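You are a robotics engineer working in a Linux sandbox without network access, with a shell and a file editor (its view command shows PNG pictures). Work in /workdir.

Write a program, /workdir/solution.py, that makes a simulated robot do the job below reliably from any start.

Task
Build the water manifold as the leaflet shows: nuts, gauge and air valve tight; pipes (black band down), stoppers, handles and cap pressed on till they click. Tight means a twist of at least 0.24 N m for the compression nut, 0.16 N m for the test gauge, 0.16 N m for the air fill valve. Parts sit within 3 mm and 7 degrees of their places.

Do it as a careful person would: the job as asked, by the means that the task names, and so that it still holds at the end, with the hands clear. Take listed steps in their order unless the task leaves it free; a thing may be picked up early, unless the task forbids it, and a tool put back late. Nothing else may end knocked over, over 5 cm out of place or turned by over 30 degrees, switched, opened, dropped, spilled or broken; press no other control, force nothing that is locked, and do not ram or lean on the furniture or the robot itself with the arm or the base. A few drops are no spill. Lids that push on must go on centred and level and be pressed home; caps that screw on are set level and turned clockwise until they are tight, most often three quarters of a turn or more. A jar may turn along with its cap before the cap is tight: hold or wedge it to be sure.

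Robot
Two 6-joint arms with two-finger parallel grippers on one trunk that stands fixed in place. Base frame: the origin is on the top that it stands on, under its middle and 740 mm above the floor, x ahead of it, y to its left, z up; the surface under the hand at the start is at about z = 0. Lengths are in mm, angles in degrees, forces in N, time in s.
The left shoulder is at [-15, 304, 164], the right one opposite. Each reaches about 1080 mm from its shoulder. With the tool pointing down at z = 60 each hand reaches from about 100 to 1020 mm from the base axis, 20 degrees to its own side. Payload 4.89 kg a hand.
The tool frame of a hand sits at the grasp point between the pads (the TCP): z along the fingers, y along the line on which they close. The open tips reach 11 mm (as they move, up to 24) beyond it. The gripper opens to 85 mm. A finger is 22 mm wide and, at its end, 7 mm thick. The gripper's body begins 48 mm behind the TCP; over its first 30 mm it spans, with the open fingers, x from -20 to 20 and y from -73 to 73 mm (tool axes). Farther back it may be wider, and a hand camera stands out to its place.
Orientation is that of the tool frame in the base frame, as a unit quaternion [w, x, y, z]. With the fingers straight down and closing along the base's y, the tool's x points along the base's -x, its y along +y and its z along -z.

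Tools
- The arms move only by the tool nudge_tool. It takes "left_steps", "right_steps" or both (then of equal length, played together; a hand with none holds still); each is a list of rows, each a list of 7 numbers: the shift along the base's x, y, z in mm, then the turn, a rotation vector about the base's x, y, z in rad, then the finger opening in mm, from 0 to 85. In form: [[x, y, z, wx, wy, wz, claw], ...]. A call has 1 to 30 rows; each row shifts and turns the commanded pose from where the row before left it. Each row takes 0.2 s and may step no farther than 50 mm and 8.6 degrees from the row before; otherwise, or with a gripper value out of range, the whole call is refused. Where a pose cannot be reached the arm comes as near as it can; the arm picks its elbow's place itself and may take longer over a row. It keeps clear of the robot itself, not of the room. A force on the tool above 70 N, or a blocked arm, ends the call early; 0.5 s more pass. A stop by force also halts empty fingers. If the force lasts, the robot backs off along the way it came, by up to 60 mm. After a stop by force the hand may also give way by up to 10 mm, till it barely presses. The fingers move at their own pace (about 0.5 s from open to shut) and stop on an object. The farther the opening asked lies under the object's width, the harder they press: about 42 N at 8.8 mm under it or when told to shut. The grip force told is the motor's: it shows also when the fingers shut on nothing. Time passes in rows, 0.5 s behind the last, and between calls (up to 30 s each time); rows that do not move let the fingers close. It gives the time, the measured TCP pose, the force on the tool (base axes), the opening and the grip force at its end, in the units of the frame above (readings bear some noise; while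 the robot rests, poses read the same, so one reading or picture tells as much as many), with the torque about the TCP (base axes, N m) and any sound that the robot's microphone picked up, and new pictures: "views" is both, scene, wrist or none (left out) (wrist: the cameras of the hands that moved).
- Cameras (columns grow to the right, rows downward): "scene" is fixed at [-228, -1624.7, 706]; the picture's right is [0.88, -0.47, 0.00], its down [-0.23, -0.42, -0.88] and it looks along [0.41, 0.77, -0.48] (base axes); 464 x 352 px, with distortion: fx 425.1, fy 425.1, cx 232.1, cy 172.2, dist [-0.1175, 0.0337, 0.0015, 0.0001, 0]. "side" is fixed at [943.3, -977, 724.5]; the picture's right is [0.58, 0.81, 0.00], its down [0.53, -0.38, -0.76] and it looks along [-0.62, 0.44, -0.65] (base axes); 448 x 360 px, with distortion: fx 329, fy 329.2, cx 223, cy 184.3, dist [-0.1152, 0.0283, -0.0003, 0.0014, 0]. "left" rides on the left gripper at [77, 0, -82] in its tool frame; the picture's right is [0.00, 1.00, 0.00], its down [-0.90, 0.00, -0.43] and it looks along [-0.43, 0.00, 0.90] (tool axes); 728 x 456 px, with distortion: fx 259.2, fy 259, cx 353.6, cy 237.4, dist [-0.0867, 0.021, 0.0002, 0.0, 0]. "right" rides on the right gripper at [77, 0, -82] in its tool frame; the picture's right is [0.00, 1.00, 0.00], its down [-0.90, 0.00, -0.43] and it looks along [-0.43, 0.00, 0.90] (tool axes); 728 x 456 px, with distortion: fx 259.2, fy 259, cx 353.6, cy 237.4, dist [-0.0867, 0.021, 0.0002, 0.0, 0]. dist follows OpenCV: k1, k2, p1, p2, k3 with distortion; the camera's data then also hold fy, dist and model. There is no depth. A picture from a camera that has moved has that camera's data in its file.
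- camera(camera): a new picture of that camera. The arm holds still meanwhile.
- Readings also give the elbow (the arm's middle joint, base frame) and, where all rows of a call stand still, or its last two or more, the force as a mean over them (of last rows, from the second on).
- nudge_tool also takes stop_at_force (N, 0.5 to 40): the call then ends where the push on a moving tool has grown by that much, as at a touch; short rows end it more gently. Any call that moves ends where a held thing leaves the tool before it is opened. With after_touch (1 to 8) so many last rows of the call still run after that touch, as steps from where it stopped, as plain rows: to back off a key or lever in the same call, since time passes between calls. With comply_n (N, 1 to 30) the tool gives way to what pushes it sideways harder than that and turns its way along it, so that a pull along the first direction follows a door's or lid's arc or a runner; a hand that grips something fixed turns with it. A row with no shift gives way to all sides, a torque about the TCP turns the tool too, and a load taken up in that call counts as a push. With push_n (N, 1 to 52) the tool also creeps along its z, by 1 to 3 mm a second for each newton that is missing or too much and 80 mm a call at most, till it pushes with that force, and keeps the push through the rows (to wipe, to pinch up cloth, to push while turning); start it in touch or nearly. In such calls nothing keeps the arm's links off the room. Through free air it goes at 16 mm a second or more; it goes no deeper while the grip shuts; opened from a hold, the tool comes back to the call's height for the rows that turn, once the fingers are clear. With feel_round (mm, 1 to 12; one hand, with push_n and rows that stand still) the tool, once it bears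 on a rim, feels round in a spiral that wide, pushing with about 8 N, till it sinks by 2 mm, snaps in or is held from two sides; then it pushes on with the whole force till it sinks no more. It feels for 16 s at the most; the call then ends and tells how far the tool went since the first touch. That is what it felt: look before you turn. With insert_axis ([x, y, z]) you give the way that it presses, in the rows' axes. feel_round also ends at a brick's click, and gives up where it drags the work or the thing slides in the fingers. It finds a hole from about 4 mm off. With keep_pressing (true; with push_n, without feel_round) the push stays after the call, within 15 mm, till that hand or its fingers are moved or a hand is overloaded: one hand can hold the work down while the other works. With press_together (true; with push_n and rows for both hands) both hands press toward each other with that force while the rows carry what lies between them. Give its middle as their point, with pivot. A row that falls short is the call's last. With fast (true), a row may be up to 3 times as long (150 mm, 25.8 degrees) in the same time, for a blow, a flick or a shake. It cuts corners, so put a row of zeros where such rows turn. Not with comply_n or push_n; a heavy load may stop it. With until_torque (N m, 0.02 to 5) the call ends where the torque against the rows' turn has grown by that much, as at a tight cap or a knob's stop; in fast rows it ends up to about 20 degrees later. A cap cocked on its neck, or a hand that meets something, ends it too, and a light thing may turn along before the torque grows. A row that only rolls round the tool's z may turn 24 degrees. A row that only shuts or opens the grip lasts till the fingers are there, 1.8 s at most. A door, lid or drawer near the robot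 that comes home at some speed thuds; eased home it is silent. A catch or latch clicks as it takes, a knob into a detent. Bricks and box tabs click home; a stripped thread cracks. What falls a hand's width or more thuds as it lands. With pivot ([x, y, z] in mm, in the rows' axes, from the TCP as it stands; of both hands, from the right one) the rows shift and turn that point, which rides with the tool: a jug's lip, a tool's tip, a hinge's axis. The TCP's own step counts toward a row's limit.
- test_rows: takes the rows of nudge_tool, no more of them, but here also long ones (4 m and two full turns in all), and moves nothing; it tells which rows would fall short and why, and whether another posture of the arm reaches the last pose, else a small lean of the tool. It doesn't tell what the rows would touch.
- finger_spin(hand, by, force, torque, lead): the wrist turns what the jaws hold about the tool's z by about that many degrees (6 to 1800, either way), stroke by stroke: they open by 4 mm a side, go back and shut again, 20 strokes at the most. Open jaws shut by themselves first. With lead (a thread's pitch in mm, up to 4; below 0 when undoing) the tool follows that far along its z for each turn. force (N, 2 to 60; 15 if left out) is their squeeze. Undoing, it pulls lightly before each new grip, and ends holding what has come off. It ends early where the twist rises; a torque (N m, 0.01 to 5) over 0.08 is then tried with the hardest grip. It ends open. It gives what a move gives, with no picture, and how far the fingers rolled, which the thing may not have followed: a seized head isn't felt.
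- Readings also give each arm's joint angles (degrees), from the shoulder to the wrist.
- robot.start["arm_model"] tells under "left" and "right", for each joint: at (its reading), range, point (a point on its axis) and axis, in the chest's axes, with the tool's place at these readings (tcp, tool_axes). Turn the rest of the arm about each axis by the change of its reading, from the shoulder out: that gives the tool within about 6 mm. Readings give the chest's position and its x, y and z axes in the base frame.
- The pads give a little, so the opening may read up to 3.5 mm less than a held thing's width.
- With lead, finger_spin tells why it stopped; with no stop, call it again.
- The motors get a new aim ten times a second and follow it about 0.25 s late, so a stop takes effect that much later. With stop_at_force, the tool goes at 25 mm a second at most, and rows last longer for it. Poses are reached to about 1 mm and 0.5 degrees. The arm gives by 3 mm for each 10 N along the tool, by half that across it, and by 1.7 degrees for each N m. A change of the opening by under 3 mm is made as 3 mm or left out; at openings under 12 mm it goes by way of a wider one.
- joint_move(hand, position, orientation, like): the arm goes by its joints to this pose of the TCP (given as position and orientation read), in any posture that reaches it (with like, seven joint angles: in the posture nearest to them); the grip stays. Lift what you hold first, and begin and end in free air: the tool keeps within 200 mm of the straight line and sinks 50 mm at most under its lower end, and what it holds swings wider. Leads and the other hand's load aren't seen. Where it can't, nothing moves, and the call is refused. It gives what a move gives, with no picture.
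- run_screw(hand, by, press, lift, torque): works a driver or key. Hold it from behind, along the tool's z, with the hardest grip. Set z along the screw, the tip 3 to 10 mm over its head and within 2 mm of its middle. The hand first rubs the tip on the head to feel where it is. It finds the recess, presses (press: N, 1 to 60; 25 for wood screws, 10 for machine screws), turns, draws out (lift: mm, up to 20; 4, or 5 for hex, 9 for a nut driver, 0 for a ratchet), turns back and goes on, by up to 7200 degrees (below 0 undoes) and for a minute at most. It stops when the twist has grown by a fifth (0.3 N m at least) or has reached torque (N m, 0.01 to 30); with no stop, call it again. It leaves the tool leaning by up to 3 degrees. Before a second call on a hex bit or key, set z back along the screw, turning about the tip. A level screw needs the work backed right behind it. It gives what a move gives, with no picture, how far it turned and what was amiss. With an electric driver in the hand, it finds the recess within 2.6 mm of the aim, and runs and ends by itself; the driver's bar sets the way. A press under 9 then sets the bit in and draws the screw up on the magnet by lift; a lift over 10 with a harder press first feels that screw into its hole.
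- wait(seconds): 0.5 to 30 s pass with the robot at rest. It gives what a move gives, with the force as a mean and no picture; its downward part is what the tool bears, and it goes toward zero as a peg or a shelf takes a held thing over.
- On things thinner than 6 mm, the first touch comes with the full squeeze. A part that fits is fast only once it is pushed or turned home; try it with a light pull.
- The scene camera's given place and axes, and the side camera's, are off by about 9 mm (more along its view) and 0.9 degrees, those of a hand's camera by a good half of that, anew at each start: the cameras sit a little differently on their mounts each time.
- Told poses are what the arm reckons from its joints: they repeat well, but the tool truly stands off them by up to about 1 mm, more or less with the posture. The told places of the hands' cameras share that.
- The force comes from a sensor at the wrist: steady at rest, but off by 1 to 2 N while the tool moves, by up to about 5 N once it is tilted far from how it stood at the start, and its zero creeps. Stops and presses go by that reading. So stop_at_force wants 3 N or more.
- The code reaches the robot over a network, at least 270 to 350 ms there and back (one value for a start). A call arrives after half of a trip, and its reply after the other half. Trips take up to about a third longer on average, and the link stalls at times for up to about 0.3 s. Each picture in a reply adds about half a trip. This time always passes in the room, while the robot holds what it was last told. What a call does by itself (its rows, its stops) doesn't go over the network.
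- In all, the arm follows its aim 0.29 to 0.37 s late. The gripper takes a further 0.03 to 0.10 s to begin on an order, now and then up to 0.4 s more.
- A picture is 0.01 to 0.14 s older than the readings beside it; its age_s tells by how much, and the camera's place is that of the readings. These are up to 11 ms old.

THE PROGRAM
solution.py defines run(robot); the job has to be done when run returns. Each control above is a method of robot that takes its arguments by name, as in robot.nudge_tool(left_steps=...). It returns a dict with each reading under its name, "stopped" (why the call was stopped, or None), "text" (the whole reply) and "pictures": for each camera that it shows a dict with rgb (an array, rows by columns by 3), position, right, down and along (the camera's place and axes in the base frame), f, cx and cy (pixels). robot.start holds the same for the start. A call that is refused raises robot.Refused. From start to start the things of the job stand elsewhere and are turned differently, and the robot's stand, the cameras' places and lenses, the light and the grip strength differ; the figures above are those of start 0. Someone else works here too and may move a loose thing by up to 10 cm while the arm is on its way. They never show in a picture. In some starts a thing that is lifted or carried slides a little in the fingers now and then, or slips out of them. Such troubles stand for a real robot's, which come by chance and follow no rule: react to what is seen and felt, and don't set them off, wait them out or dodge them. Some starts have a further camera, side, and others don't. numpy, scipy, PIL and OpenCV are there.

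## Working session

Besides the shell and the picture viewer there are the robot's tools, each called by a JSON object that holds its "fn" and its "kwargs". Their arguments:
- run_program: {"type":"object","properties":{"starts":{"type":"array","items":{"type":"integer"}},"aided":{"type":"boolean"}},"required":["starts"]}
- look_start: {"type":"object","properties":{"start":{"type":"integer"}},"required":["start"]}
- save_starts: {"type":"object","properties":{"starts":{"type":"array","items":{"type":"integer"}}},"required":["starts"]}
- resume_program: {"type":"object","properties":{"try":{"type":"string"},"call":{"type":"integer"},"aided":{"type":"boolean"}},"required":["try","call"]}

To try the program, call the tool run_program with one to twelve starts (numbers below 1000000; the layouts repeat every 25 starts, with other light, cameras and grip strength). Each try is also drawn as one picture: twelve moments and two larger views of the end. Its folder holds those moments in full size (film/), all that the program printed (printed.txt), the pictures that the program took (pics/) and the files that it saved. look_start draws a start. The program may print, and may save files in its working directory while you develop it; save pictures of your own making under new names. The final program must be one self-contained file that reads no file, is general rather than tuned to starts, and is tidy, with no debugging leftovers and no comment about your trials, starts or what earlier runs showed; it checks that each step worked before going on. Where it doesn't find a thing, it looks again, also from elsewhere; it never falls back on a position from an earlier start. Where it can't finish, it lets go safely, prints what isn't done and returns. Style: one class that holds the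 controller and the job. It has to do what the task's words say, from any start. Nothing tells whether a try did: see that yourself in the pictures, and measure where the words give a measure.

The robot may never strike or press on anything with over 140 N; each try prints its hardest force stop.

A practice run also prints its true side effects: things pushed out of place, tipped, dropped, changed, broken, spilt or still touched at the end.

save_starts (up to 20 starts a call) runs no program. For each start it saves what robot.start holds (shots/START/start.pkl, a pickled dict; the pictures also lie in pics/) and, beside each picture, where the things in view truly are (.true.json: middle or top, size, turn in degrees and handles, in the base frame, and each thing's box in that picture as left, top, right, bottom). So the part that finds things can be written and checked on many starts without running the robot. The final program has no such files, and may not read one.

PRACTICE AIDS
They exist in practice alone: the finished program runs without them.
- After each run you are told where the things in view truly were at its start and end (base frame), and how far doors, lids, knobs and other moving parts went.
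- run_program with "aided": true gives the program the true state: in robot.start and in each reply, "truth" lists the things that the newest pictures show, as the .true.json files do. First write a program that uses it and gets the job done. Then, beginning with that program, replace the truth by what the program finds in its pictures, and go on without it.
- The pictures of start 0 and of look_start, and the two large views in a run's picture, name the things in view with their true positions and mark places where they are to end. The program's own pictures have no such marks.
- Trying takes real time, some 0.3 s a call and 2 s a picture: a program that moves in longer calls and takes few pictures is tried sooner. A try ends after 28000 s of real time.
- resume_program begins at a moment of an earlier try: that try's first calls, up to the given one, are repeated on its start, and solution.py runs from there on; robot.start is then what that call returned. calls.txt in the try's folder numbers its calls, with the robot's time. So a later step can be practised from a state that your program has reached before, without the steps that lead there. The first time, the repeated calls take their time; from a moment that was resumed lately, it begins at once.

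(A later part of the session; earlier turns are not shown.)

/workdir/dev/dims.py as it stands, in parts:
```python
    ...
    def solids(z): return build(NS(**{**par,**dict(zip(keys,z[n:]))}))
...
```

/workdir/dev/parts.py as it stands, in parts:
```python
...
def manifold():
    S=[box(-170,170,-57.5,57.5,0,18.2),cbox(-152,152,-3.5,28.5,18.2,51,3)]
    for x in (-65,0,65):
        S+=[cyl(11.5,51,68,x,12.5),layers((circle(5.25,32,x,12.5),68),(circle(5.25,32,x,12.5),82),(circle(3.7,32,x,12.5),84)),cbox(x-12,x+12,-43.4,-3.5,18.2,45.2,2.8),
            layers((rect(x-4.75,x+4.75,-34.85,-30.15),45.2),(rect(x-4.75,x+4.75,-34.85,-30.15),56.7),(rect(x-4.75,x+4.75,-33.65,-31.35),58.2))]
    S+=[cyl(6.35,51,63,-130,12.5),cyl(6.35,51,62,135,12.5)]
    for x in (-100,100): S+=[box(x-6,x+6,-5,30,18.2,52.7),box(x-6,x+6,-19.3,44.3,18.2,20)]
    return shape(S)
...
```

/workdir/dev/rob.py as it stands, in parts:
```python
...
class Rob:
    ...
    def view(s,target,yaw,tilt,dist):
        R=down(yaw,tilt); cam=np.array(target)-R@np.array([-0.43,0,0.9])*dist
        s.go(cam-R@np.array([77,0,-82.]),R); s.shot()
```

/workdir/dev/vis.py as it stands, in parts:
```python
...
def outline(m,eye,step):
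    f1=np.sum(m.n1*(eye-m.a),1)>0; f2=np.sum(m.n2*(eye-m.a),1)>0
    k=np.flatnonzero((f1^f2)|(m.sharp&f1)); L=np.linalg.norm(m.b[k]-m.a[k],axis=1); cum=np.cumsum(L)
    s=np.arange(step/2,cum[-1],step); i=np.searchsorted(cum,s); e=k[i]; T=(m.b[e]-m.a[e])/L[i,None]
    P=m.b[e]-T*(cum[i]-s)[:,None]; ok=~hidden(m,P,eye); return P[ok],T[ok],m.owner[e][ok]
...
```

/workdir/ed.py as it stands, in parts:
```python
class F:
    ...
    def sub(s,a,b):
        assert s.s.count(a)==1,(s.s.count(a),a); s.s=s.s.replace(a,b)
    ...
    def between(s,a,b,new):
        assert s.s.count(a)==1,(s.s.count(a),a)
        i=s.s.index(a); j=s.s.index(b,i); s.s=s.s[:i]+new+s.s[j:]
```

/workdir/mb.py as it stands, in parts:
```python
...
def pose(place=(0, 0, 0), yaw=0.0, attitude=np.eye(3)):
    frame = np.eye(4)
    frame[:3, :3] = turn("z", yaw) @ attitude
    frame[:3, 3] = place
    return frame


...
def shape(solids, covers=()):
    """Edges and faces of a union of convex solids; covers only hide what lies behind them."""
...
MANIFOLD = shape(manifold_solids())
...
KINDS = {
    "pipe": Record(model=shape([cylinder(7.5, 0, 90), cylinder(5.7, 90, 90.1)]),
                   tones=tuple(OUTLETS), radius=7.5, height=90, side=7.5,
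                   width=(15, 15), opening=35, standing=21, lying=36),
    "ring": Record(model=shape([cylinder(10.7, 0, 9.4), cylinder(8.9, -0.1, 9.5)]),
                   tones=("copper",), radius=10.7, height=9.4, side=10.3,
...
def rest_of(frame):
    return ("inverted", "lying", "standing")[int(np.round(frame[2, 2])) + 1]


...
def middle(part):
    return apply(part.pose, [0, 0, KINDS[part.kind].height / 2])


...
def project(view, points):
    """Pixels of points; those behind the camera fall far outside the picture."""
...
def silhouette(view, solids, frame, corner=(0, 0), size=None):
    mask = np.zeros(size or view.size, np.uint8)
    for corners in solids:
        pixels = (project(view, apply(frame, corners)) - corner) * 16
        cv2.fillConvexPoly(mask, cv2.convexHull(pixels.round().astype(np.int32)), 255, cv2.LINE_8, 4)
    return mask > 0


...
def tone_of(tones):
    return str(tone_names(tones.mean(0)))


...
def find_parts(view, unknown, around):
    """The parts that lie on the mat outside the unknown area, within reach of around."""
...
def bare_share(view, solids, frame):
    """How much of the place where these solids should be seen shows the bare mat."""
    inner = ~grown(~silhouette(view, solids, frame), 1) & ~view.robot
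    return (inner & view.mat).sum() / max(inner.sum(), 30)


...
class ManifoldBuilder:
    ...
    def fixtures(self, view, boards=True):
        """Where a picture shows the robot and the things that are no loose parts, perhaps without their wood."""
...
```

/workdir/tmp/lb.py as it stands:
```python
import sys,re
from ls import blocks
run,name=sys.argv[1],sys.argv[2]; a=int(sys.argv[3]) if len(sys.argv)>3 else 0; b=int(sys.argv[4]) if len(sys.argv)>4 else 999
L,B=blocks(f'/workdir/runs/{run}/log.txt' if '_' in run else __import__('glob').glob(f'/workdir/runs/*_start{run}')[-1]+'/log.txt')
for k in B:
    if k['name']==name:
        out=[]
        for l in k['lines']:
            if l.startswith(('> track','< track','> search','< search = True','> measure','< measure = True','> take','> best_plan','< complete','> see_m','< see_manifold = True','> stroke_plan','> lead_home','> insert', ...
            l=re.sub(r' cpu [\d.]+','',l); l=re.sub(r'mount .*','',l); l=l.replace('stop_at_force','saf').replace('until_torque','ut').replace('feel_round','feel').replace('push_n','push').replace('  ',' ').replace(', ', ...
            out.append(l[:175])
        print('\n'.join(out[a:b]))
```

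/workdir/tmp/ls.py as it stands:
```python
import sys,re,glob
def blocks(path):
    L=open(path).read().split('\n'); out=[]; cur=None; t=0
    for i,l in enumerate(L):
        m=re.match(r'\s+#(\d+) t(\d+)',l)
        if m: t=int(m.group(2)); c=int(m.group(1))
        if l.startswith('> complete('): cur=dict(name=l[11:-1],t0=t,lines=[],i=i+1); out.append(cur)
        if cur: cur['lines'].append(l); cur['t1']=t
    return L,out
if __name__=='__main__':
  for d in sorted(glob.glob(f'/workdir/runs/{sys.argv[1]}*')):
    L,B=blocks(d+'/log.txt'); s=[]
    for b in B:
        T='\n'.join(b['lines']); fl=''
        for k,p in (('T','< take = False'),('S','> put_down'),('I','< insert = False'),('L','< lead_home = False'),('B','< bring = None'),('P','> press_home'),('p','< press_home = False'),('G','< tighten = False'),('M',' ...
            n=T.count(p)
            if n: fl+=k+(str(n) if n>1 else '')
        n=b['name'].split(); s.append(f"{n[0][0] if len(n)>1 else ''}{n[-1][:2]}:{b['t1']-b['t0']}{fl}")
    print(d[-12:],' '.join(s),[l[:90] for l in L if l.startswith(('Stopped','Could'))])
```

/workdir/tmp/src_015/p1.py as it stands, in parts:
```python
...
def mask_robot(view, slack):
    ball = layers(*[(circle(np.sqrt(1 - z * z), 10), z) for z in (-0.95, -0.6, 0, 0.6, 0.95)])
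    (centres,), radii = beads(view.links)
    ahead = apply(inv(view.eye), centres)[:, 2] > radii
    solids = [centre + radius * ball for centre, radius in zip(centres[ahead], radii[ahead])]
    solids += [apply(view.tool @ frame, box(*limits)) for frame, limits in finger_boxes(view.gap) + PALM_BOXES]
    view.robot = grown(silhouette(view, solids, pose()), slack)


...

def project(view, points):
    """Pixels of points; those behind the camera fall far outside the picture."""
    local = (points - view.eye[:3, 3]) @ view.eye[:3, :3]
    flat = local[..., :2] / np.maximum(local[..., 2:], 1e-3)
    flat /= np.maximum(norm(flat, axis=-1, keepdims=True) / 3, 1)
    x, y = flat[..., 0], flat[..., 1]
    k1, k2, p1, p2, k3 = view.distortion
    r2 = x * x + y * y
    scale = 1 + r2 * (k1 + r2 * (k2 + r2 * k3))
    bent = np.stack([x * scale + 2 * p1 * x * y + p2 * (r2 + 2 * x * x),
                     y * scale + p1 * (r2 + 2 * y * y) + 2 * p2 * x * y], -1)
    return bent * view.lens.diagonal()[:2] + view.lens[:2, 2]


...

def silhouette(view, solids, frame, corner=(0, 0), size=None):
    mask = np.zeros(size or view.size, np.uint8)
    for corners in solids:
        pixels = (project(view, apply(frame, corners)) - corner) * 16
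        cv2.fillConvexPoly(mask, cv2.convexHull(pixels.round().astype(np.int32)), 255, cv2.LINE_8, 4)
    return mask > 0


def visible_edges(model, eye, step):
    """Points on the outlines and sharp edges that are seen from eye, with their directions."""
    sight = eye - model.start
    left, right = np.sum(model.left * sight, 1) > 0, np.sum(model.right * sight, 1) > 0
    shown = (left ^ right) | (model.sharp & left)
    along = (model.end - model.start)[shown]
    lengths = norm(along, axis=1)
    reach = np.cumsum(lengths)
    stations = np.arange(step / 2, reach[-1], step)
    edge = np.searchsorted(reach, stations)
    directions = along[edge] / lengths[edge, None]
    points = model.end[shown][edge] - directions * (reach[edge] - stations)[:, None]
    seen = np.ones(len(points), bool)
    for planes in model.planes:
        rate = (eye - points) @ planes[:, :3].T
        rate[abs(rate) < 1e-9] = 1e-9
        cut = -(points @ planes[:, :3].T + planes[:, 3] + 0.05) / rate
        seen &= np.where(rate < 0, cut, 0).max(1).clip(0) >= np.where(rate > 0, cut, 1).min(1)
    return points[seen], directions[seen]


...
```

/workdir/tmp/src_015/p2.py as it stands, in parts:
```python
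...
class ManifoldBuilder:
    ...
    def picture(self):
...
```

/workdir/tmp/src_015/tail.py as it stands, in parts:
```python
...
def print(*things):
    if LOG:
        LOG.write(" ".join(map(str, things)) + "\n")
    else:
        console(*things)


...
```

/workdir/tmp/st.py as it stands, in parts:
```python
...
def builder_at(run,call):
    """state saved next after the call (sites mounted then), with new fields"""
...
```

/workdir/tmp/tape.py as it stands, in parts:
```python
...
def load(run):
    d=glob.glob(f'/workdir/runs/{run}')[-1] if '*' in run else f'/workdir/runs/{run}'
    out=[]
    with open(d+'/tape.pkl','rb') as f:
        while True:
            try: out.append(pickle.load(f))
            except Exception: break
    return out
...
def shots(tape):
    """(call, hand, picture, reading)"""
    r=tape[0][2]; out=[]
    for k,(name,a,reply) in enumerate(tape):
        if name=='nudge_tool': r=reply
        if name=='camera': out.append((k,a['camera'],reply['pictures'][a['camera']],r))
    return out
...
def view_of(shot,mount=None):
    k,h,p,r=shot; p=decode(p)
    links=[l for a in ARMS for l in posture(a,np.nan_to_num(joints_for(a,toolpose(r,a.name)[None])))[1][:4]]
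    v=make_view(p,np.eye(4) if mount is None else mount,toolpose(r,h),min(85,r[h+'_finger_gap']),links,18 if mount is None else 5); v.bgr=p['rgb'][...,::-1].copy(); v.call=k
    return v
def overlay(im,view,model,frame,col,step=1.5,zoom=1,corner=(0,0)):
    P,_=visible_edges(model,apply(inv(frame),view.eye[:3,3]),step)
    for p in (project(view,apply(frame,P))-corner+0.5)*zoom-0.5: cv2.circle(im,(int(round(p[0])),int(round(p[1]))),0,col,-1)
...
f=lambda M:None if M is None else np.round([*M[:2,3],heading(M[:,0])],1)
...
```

View /workdir/tmp/a.png

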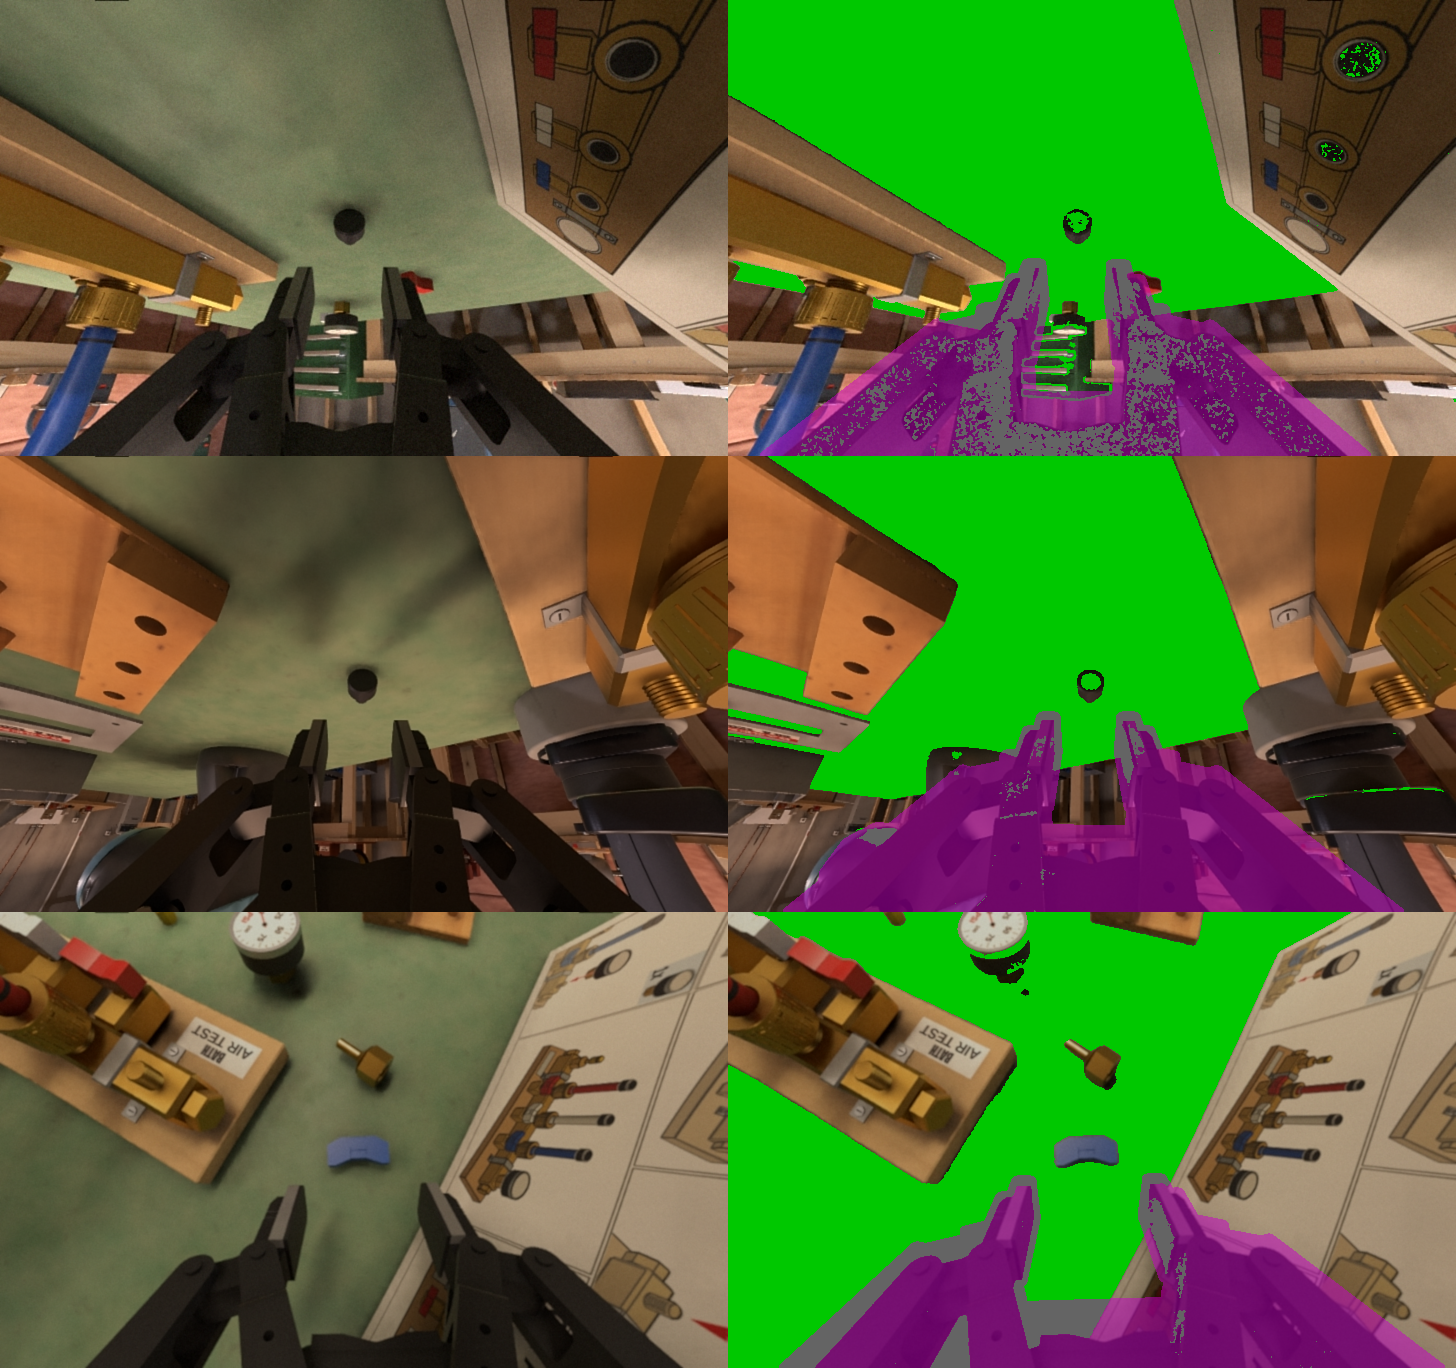

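```bash
cd /workdir/tmp; python3 lb.py 307 "blue handle" 0 40; cat > m2.py <<'E'
from st import *
import mb
ims=[]
for run,c,kind,xy in (('015_start304',380,'stopper',(440,-630)),('015_start321',361,'stopper',(140,130)),('015_start307',461,'handle',(454,-166))):
    T=load(run); S=shots(T)
    s=[s for s in S if s[0]>=c][0]; print(run,s[0])
    b=builder_at(run,c)
    v=view_of(s,[a for a in b.arms if a.name==s[1]][0].mount)
    P=find_parts(v,b.fixtures(v),b.manifold[:3,3])
    for p in P: print('  found',p.kind,p.tone,rest_of(p.pose),middle(p).round(1),round(p.score,2))
    for p in b.loose:
        if p.kind==kind: print('  known',p.kind,p.tone,rest_of(p.pose),middle(p).round(1),round(p.score,2),p.pose[:3,2].round(2),p.pose[:3,0].round(2))
    u=project(v,np.array([*xy,10.])).astype(int); x0,y0=u-50
    im=cv2.resize(v.bgr[y0:y0+100,x0:x0+100],(500,500),interpolation=cv2.INTER_CUBIC)
    im=np.clip(255*(im/255.)**0.6,0,255).astype(np.uint8)
    for p in b.loose:
        if p.kind==kind and norm(middle(p)[:2]-xy)<30: overlay(im,v,KINDS[kind].model,p.pose,(255,255,0),1,5,(x0,y0))
    for p in P:
        if norm(middle(p)[:2]-xy)<30: overlay(im,v,KINDS[p.kind].model,p.pose,(0,0,255),1,5,(x0,y0))
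    ims.append(im)
cv2.imwrite('a.png',np.hstack(ims))
E
OMP_NUM_THREADS=1 python3 m2.py
```

```text
< best_plan = plan right direct=True cost=8.6 w=(42 42) blue handle lying [ 454.3 -166.2] dir -58 r398 s1.21 tool [459.0 -173.8 26.8] y-58 t35
  #460 t1174 r 21r g55 [477.4 -203.2 75.9] y-58 t35 55.4 F [1.2 -2.2 1.0] Tz -0.04
  #461 picture
< measure = False
 measured blue handle lying [ 454.3 -166.2] dir -58 r398 s1.21
< take = False
  #462 t1178 r 10r g85 [483.5 -166.7 254.6] y-0 t0 85.3 F [0.6 -1.2 0.2] Tz -0.03
  #463 picture
> examine(blue handle [ 455. -166.  7.])
  #464 t1181 r 3r g85 [472.1 -167.0 132.3] y-0 t-14 85.3 F [0.6 -0.6 1.5] Tz 0.0
  #465 picture
  #466 t1186 r 16r g85 [445.6 -151.7 131.6] y-240 t-14 85.3 F [1.5 -2.2 0.7] Tz 0.0
  #467 picture
  #468 t1193 r 30r g85 [446.2 -180.9 130.9] y-113 t-13 85.3 F [0.2 -1.0 0.4] Tz -0.02
  #469 t1195 r 1r g85 [446.6 -181.2 131.2] y-120 t-14 85.3 F [0.2 -1.7 0.4] Tz -0.06
  #470 picture
< examine = True
 examined blue handle lying [ 454.6 -166.5] dir -56 r100 s0.92 EX
< best_plan = plan right direct=True cost=9.1 w=(42 42) blue handle lying [ 454.6 -166.5] dir -56 r100 s0.92 EX tool [459.7 -173.9 26.8] y-56 t35
  #471 t1200 r 12r g55 [479.9 -203.0 76.3] y-55 t36 55.1 F [0.2 -2.6 0.9] Tz -0.13
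  #472 picture
< measure = False
 measured blue handle lying [ 454.6 -166.5] dir -56 r100 s0.92 EX
< take = False
  #473 t1204 r 10r g85 [484.0 -166.5 254.6] y-0 t1 85.3 F [0.8 -2.0 0.6] Tz -0.03
  #474 picture
> examine(blue handle [ 455. -166.  7.])
  #475 t1207 r 3r g85 [472.0 -166.8 132.7] y0 t-14 85.3 F [0.2 -1.0 1.8] Tz 0.03
  #476 picture
  #477 t1212 r 16r g85 [445.9 -151.3 131.5] y-240 t-15 85.3 F [0.8 -2.7 0.1] Tz -0.06
  #478 picture
  #479 t1219 r 30r g85 [445.4 -180.5 131.0] y-112 t-14 85.3 F [0.0 -1.4 0.6] Tz -0.03
  #480 t1220 r 1r g85 [446.5 -181.2 131.7] y-120 t-14 85.3 F [0.2 -1.6 0.7] Tz -0.04
  #481 picture
< examine = True
 examined blue handle lying [ 454.6 -166.6] dir -56 r100 s0.96 EX
< best_plan = plan right direct=True cost=9.0 w=(42 42) blue handle lying [ 454.6 -166.6] dir -56 r100 s0.96 EX tool [459.6 -174.0 26.8] y-56 t35
  #482 t1226 r 12r g55 [479.3 -203.0 76.0] y-56 t35 55.1 F [0.3 -2.6 1.2] Tz -0.14
  #483 picture
< measure = False
015_start304 380
  known stopper black lying [ 178.3 -364.2   10.1] 1.14 [-0.43  0.9   0.  ] [-0.9  -0.43  0.  ]
  known stopper black lying [ 369.5 -101.    10.1] 1.14 [-0.77  0.64  0.  ] [-0.64 -0.77  0.  ]
  known stopper black lying [ 465.7 -180.    10.1] 1.15 [ 0.93 -0.36  0.  ] [0.36 0.93 0.  ]
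015_start321 361
  known stopper black lying [430.1 164.8  10.1] 1.14 [-0.68 -0.73  0.  ] [ 0.73 -0.68  0.  ]
015_start307 461
  found valve brass lying [ 419.9 -104.8   11.7] 1.21
  known handle blue lying [ 454.3 -166.2    7. ] 1.21 [ 0.53 -0.85  0.  ] [0.85 0.53 0.  ]
```

View /workdir/tmp/a.png

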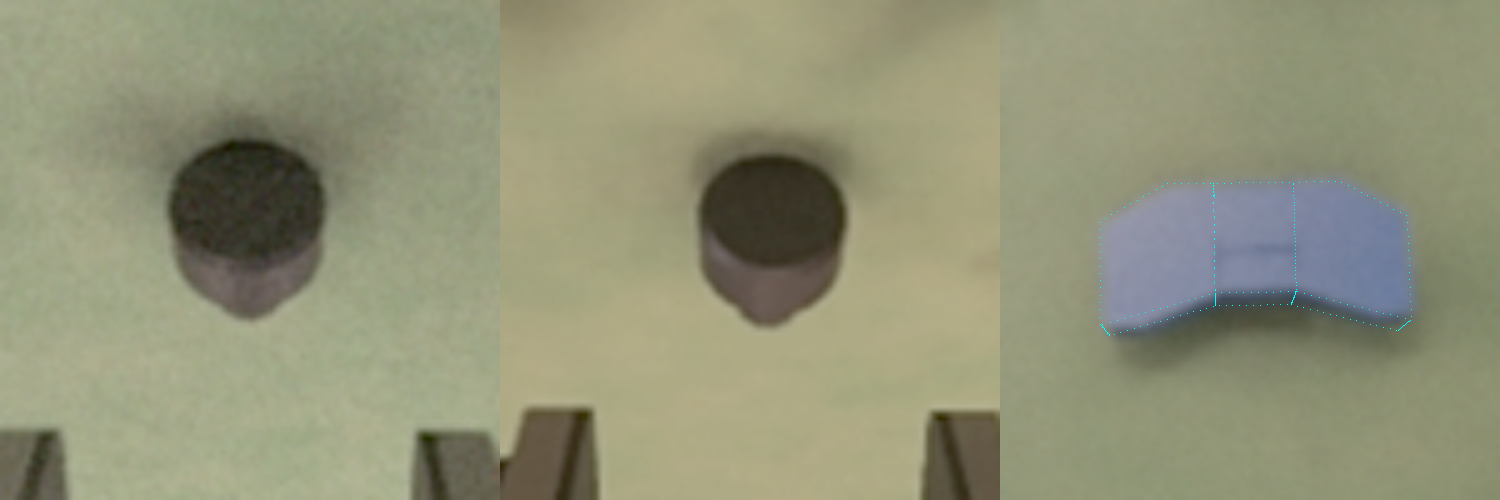

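```bash
cd /workdir/tmp; cat > m3.py <<'E'
from st import *
import mb
orig=mb.fit_on_table
def spy(views,model,frame,*a):
    r=orig(views,model,frame,*a); k=[k for k,s in KINDS.items() if s.model is model]
    print('     fit',k,rest_of(frame),frame[:3,3].round(1),'->',r[0][:3,3].round(1),'q',round(r[1],2),'bare',round(bare_share(views[0],model.solids,r[0]),2)); return r
mb.fit_on_table=spy
orec=mb.recognise
def rec(view,blob,unknown,corner):
    window=np.s_[corner[1]:corner[1]+blob.shape[0],corner[0]:corner[0]+blob.shape[1]]
    t=view.tone[window][blob&~view.mat[window]]
    print('   blob',corner,blob.sum(),tone_of(t),t.mean(0).round(2)); return orec(view,blob,unknown,corner)
mb.recognise=rec
for run,c,kind,xy,yaw in (('015_start304',380,'stopper',(440,-630),None),('015_start321',361,'stopper',(140,130),None),('015_start307',461,'handle',(454,-166),None)):
    T=load(run); S=shots(T)
    s=[s for s in S if s[0]>=c][0]; print(run,s[0])
    b=builder_at(run,c)
    v=view_of(s,[a for a in b.arms if a.name==s[1]][0].mount)
    P=mb.find_parts(v,b.fixtures(v),b.manifold[:3,3])
    for p in b.loose:
        if p.kind==kind and norm(middle(p)[:2]-xy)<30: spy([v],KINDS[kind].model,p.pose,(3,3,6),(5,4,3,2,1.5),1,middle(p))
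E
OMP_NUM_THREADS=1 python3 m3.py;  python3 lb.py 304 "white stopper" 0 45
```

```text
015_start304 380
015_start321 361
015_start307 461
   blob [218   4] 1073 brass [ 0.14 -0.06 -0.53]
     fit ['valve'] lying [329.  -64.4  11.7] -> [328.7 -61.6  11.7] q 0.26 bare 0.26
     fit ['valve'] lying [313.4 -80.3  11.7] -> [312.  -79.1  11.7] q 0.23 bare 0.26
   blob [313 104] 1457 brass [ 0.29 -0.37 -0.18]
     fit ['valve'] lying [ 441.4 -105.9   11.7] -> [ 440.5 -106.5   11.7] q 0.73 bare 0.01
   blob [301 198] 1767 blue [-0.04  0.53  0.03]
     fit ['handle'] lying [ 449.4 -158.1    7. ] -> [ 449.2 -158.1    7. ] q 0.28 bare 0.0
     fit ['handle'] inverted [ 454.3 -166.4   19.3] -> [ 454.2 -165.8   19.3] q 0.21 bare 0.01
     fit ['handle'] inverted [ 454.3 -166.4   19.3] -> [ 454.2 -165.8   19.3] q 0.22 bare 0.01
     fit ['handle'] standing [ 454.2 -166.2    0. ] -> [ 454.2 -165.2    0. ] q 0.22 bare 0.03
     fit ['handle'] standing [ 454.2 -166.2    0. ] -> [ 454.2 -165.2    0. ] q 0.22 bare 0.03
     fit ['handle'] lying [ 449.2 -158.1    7. ] -> [ 448.2 -158.4    7. ] q 0.26 bare 0.0
< best_plan = plan right direct=False cost=8.2 w=(20 21.5) black stopper lying [ 369.5 -101. ] dir 140 r270 s1.14 tool [364.3 -96.5 26.7] y-220 t2 rest [318.2 -753.3 10.1 y30.
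  #344 t911 r 30r g34 [390.7 -134.4 94.1] y-236 t1 33.6 F [0.4 0.0 0.1] Tz -0.01
  #345 t912 r 2r g34 [362.6 -95.3 87.1] y-220 t2 33.6 F [0.2 -0.3 -0.2] Tz 0.0
  #346 picture
 measured black stopper lying [ 369.9 -101.3] dir 141 r174 s1.18
  #347 t914 r 1r g34 [363.7 -96.1 77.4] y-219 t2 33.6 F [0.2 0.1 0.2] Tz -0.02
  #348 t915 r 1r g34 [363.0 -95.4 76.7] y-219 t2 33.6 F [0.4 -0.3 0.4] Tz 0.0
  #349 t918 r 11r g34 saf=8 [364.5 -97.0 27.6] y-219 t2 33.6 F [0.0 -0.1 0.2] Tz -0.01
  #350 t920 r 1r g0 [364.4 -97.0 27.7] y-219 t2 20.8 F [0.2 -0.3 2.6] Tz -0.01
  #351 t922 r 2r g0 [364.1 -97.1 52.1] y-219 t2 20.8 F [0.2 -0.2 -0.5] Tz -0.04
> put_down([318.2 -753.3 10.1 y30.0])
  #352 t929 r 28r g0 [327.7 -770.6 72.7] y-60 t2 20.8 F [0.0 -0.3 0.2] Tz -0.02
  #353 t930 r 1r g0 [328.3 -770.4 38.0] y-60 t2 20.8 F [-0.1 0.0 0.0] Tz -0.01
  #354 t932 r 6r g0 saf=3.5 [328.2 -770.5 27.4] y-60 t2 20.8 F [0.2 0.3 2.3] Tz 0.0
  #355 t934 r 2r g34 [328.0 -770.2 73.2] y-60 t2 34.0 F [0.1 0.1 -0.6] Tz -0.02
< best_plan = plan right direct=True cost=8.4 w=(20 21.5) black stopper lying [ 325. -765.] dir -60 r300 s1.30 tool [331.3 -775.9 28.2] y-60 t35
  #356 t936 r 5r g34 [348.2 -805.2 77.5] y-60 t35 34.0 F [0.2 -0.4 0.8] Tz 0.01
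  #357 picture
 measured black stopper lying [ 323. -765.1] dir -60 r181 s1.14
  #358 t938 r 1r g34 [343.8 -800.5 70.2] y-60 t35 34.0 F [0.9 -0.8 0.9] Tz 0.04
  #359 t942 r 11r g34 saf=8 [330.2 -776.7 31.7] y-60 t35 34.0 F [0.8 -0.6 1.7] Tz 0.04 STOP stopped in row 11 (right hand): the force on the tool changed by as much as was ask
  #360 t943 r 2r g34 [349.0 -805.6 77.1] y-60 t35 34.0 F [0.5 -0.6 0.6] Tz 0.02
  #361 picture
< take = False
> examine(white stopper [ 323. -765.  10.])
  #362 t948 r 11r g85 [339.7 -765.0 134.9] y0 t-15 85.2 F [0.3 0.0 -1.1] Tz -0.02
  #363 picture
  #364 t956 r 30r g85 [297.7 -722.7 126.3] y-240 t-0 85.2 F [0.6 -0.1 -0.3] Tz -0.03
  #365 picture
  #366 t960 r 15r g85 [314.1 -780.5 134.2] y-120 t-15 85.2 F [-0.6 0.8 -0.1] Tz 0.0
  #367 picture
< examine = True
 examined black stopper lying [ 323.1 -765.3] dir -60 r100 s0.96 EX
< best_plan = plan right direct=False cost=8.2 w=(20 21.5) black stopper lying [ 323.1 -765.3] dir -60 r100 s0.96 EX tool [326.6 -771.4 26.7] y-240 t2 rest [433.2 -641.7 10.1 
  #368 t968 r 16r g34 [325.3 -770.4 86.4] y-240 t2 33.6 F [0.1 0.3 0.0] Tz -0.02
  #369 picture
 measured black stopper lying [ 323.1 -765.3] dir -60 r100 s0.96 EX
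  #370 t970 r 1r g34 [325.1 -770.2 76.6] y-240 t2 33.6 F [0.1 0.2 0.6] Tz -0.02
  #371 t971 r 1r g34 [326.2 -769.7 76.8] y-240 t2 33.6 F [-0.1 0.1 0.0] Tz -0.01
  #372 t974 r 11r g34 saf=8 [327.5 -771.0 26.7] y-240 t2 33.6 F [0.1 0.2 0.6] Tz 0.0
  #373 t976 r 1r g0 [327.5 -771.0 26.8] y-240 t2 20.4 F [0.3 0.2 0.7] Tz -0.01
  #374 t977 r 2r g0 [327.5 -770.8 52.2] y-240 t2 20.4 F [0.1 0.1 -0.7] Tz -0.03
> put_down([433.2 -641.7 10.1 y150.0])
  #375 t982 r 15r g0 [443.1 -623.7 72.2] y-120 t3 20.4 F [-0.3 -0.4 -0.4] Tz -0.01
  #376 t983 r 1r g0 [443.1 -623.6 36.2] y-120 t2 20.4 F [0.2 -0.1 0.3] Tz 0.0
```

```bash
cd /workdir/tmp; cat > m4.py <<'E'
from st import *
ims=[]
for run,c in (('015_start304',380),('015_start321',361)):
    T=load(run); S=shots(T)
    s=[s for s in S if s[0]>=c][0]; print(run,s[0])
    b=builder_at(run,c)
    v=view_of(s,[a for a in b.arms if a.name==s[1]][0].mount)
    m=v.bgr.copy(); F=b.fixtures(v); m[F]=m[F]//2+np.array([100,0,100],np.uint8)
    n=v.bgr.copy(); F=silhouette(v,MANIFOLD.solids[:1],b.manifold); n[F]=n[F]//2+np.array([100,0,100],np.uint8)
    ims.append(np.hstack([m,n]))
cv2.imwrite('a.png',np.vstack(ims))
E
OMP_NUM_THREADS=1 python3 m4.py
```

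```text
015_start304 380
015_start321 361
```

View /workdir/tmp/a.png

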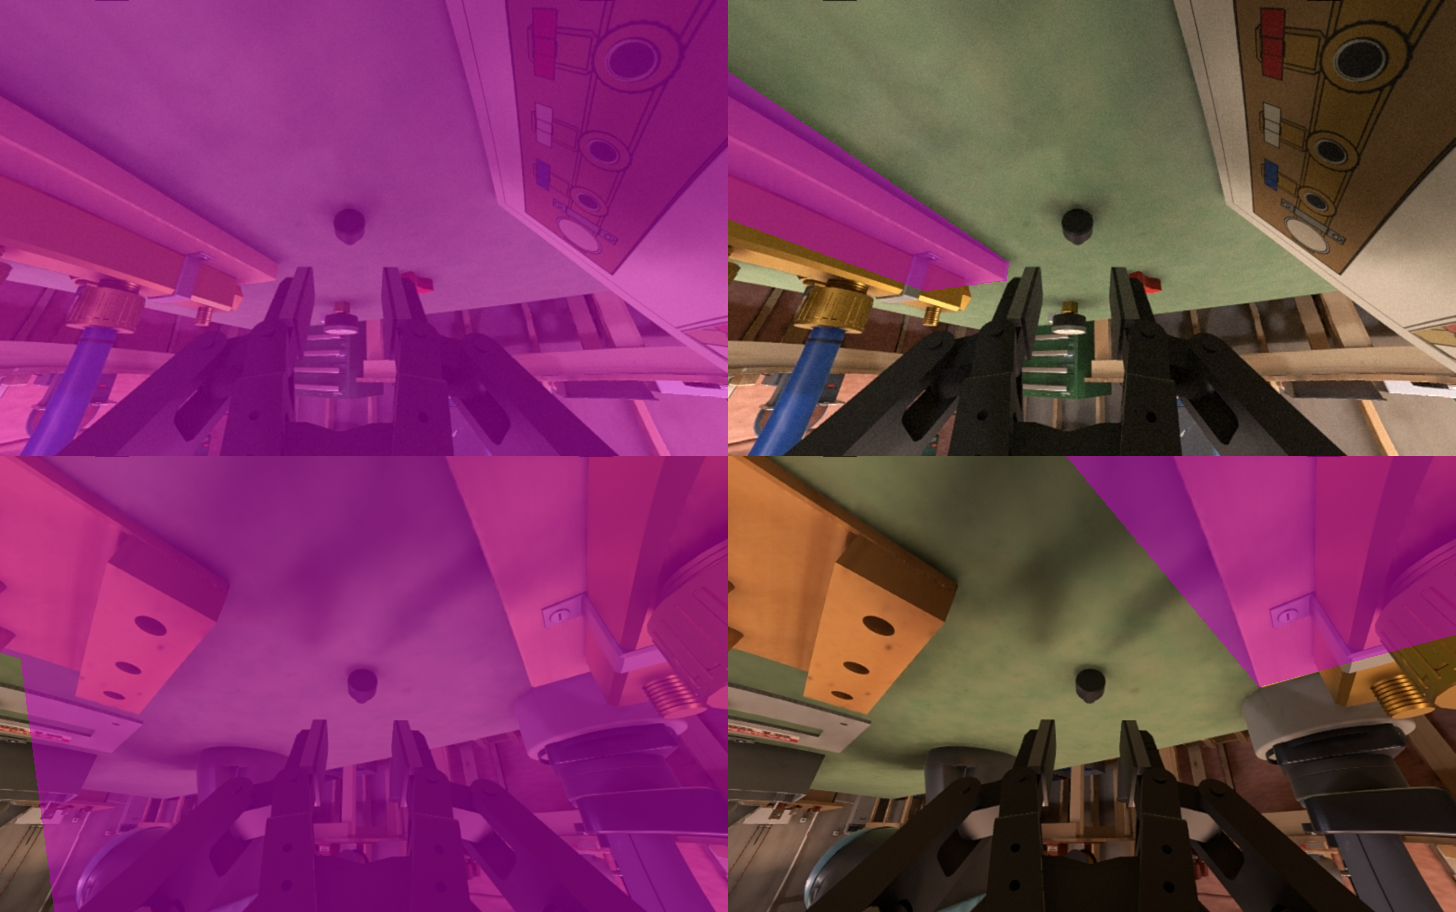

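```bash
cd /workdir; cp -r src tmp/src_015b; cat > /tmp/e.py <<'E'
from ed import F
with F('p1.py') as f:
    f.sub('''def project(view, points):
    """Pixels of points; those behind the camera fall far outside the picture."""
    local = (points - view.eye[:3, 3]) @ view.eye[:3, :3]
    flat =''','''def project(view, points):
    return through_lens(view, (points - view.eye[:3, 3]) @ view.eye[:3, :3])


def through_lens(view, local):
    """Pixels of points in the camera's axes; those behind it fall far outside the picture."""
    flat =''')
    f.between('def silhouette(view','def visible_edges','''def outline(corners):
    """Rays round the part of a convex solid that lies ahead of a camera, both in that camera's axes."""
    ahead, behind = corners[corners[:, 2] > 1], corners[corners[:, 2] <= 1, None]
    if len(behind):
        ahead = np.vstack([ahead, *(ahead + (behind - ahead) * (ahead[:, 2:] - 1) / (ahead - behind)[..., 2:])])
    rays = ahead[cv2.convexHull(np.float32(ahead[:, :2] / ahead[:, 2:]), returnPoints=False).ravel()]
    rays /= norm(rays, axis=1, keepdims=True)
    sides = np.roll(rays, -1, 0) - rays
    count = int(12 * norm(sides, axis=1).max() ** 2) + int(8 * abs(sides).max()) + 1
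    return (rays[:, None] + sides[:, None] * np.arange(count)[:, None] / count).reshape(-1, 3)


def silhouette(view, solids, frame, corner=(0, 0), size=None):
    mask, to_camera = np.zeros(size or view.size, np.uint8), inv(view.eye) @ frame
    for corners in (apply(to_camera, corners) for corners in solids):
        if corners[:, 2].max() > 1:
            pixels = (through_lens(view, outline(corners)) - corner) * 16
            cv2.fillPoly(mask, [pixels.round().astype(np.int32)], 255, cv2.LINE_8, 4)
    return mask > 0


''')
E
python3 /tmp/e.py; grep -n "def outline\|def visible_edges\|outline" src/p1.py src/p2.py; ./mk.sh full; cd tmp; OMP_NUM_THREADS=1 python3 m4.py
```

```text
src/p1.py:80:    """The corners of a convex solid, from its outlines at several heights."""
src/p1.py:81:    return np.vstack([np.c_[outline, np.full(len(outline), z)] for outline, z in sections])
src/p1.py:159:    return [np.array([[x, y, z] for x, z in outline for y in (-7, 7)], float)
src/p1.py:160:            for outline in (hub, wing, wing * [-1, 1])]
src/p1.py:403:def outline(corners):
src/p1.py:419:            pixels = (through_lens(view, outline(corners)) - corner) * 16
src/p1.py:424:def visible_edges(model, eye, step):
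src/p1.py:425:    """Points on the outlines and sharp edges that are seen from eye, with their directions."""
src/p1.py:654:        """greed is the weight that is given to a large outline."""
src/p1.py:723:    def shade(outline, z):
src/p1.py:724:        pixels = project(view, apply(frame, layers((outline, z))))
src/p2.py:266:        outline = np.vstack([hand_spheres(85)[:4], hand_spheres(85)[4::3]])
src/p2.py:274:            far_end = joined(carried(chunk, outline), wrist)
src/p2.py:435:        self.outline_unknown()
src/p2.py:437:    def outline_unknown(self):
src/p2.py:482:                self.outline_unknown()
src/p2.py:490:            self.outline_unknown()
src/p2.py:552:        self.outline_unknown()
built full
015_start304 380
015_start321 361
```

View /workdir/tmp/a.png

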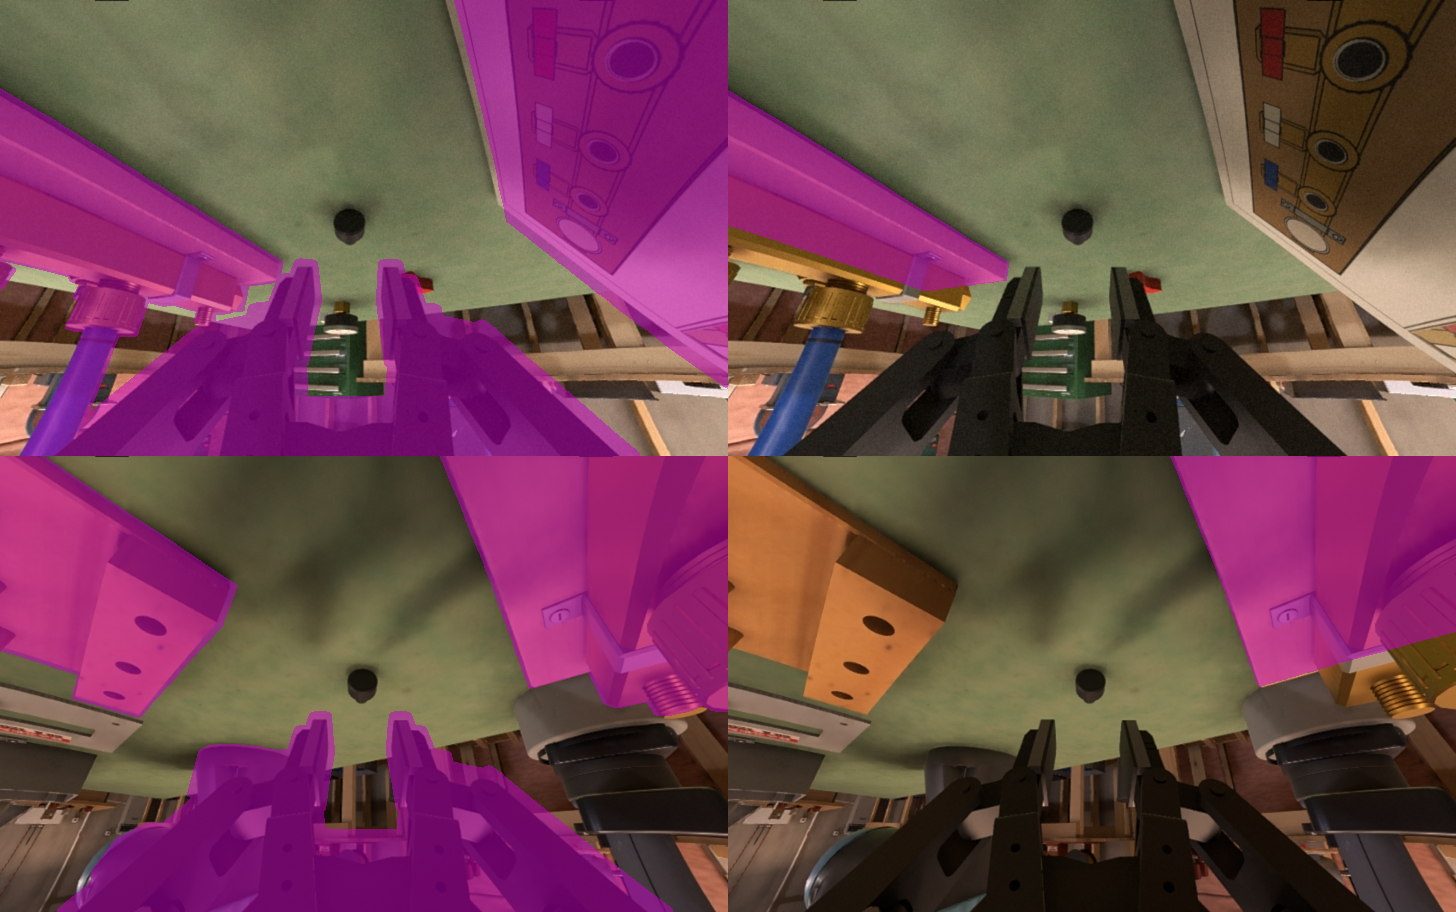

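```bash
cd /workdir; cat > /tmp/e.py <<'E'
from ed import F
with F('p1.py') as f:
    f.sub('def outline(corners):','def rays_round(corners):')
    f.sub('through_lens(view, outline(corners))','through_lens(view, rays_round(corners))')
    f.sub('count = int(12 * norm(sides, axis=1).max() ** 2) + int(8 * abs(sides).max()) + 1','count = int(20 * norm(sides, axis=1).max() ** 1.5) + 1')
    f.sub('''    ahead = apply(inv(view.eye), centres)[:, 2] > radii
    solids = [centre + radius * ball for centre, radius in zip(centres[ahead], radii[ahead])]
''','''    solids = [centre + radius * ball for centre, radius in zip(centres, radii)]
''')
E
python3 /tmp/e.py; ./mk.sh full; cd tmp; cat > m5.py <<'E'
from st import *
run='015_start304'; T=load(run); S=shots(T); ims=[]
for c in (357,361,363,365):
    s=[s for s in S if s[0]>=c][0]; b=builder_at(run,c)
    v=view_of(s,[a for a in b.arms if a.name==s[1]][0].mount); ims.append(v.bgr)
cv2.imwrite('a.png',np.vstack([np.hstack(ims[:2]),np.hstack(ims[2:])]))
print(T[359][2]['text']); print(T[359][1]); print(T[358][2]['right_position'],T[358][2]['right_joint angles'])
print(f(b.manifold),f(b.rack),f(b.easel))
E
OMP_NUM_THREADS=1 python3 m5.py
```

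```text
built full
clock: 941.9
left_position: [-224.2, 700.1, 400.2]
left_orientation: [0.0, 0.977, -0.215, 0.001]
left_contact_force: [0.5, -0.6, 0.0]
left_torque: [0.08, 0.09, 0.02]
left_finger_gap: 85.2
left_gripper_force: 0.0
left_joint angles: [-155.0, -15.0, 0.0, 95.0, 79.9, 90.0, 0.0]
left_elbow: [162.9, 380.1, 574.9]
right_position: [330.2, -776.7, 31.7]
right_orientation: [-0.261, 0.478, 0.825, 0.148]
right_contact_force: [0.8, -0.6, 1.7]
right_torque: [0.02, 0.0, 0.04]
right_finger_gap: 34.0
right_gripper_force: 0.1
right_joint angles: [-67.7, 26.7, 0.0, 104.2, 96.2, 94.5, -6.1]
right_elbow: [139.0, -593.8, 543.9]
right joints allow a turn about the tool's z of: [180.0, -170.0]
chest position: [0.0, 0.1, 164.0]
chest axes: [[1.0, 0.0, 0.0], [0.0, 1.0, 0.0], [0.0, 0.0, 1.0]]
head pan, tilt: [-35.9, 46.8]
stopped in row 11 (right hand): the force on the tool changed by as much as was asked; the commanded pose now lies on the row's line, as far along as the tool got
{'right_steps': [[-1.3033287545597019, 2.2580183184570406, -3.723418383131782, -4.399915175436476e-19, 3.948456300734945e-18, 1.7834111311922814e-18, 34.0], [-1.3033287545597019, 2.2580183184570406, -3.723418383131782, -4.399915175436476e-19, 3.948456300734945e-18, 1.7834111311922814e-18, 34.0], [-1.3033287545597019, 2.2580183184570406, -3.723418383131782, -4.399915175436476e-19, 3.948456300734945e-18, 1.7834111311922814e-18, 34.0], [-1.3033287545597019, 2.2580183184570406, -3.723418383131782, -4.399915175436476e-19, 3.948456300734945e-18, 1.7834111311922814e-18, 34.0], [-1.3033287545597019, 2.2580183184570406, -3.723418383131782, -4.399915175436476e-19, 3.948456300734945e-18, 1.7834111311922814e-18, 34.0], [-1.3033287545597019, 2.2580183184570406, -3.723418383131782, -4.399915175436476e-19, 3.948456300734945e-18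, 1.7834111311922814e-18, 34.0], [-1.3033287545597019, 2.2580183184570406, -3.723418383131782, -4.399915175436476e-19, 3.948456300734945e-18, 1.7834111311922814e-18, 34.0], [-1.3033287545597019, 2.2580183184570406, -3.723418383131782, -4.399915175436476e-19, 3.948456300734945e-18, 1.7834111311922814e-18, 34.0], [-1.3033287545597019, 2.2580183184570406, -3.723418383131782, -4.399915175436476e-19, 3.948456300734945e-18, 1.7834111311922814e-18, 34.0], [-1.3033287545597019, 2.2580183184570406, -3.723418383131782, -4.399915175436476e-19, 3.948456300734945e-18, 1.7834111311922814e-18, 34.0], [-1.3033287545597019, 2.2580183184570406, -3.723418383131782, -4.399915175436476e-19, 3.948456300734945e-18, 1.7834111311922814e-18, 34.0]], 'stop_at_force': 8}
[343.8, -800.5, 70.2] [-67.4, 26.6, 0.0, 97.3, 89.2, 94.3, -5.8]
[ 304.6 -488.4  -98.1] [ 272.5 -205.3   87.5] [ 530. -460.    3.]
```

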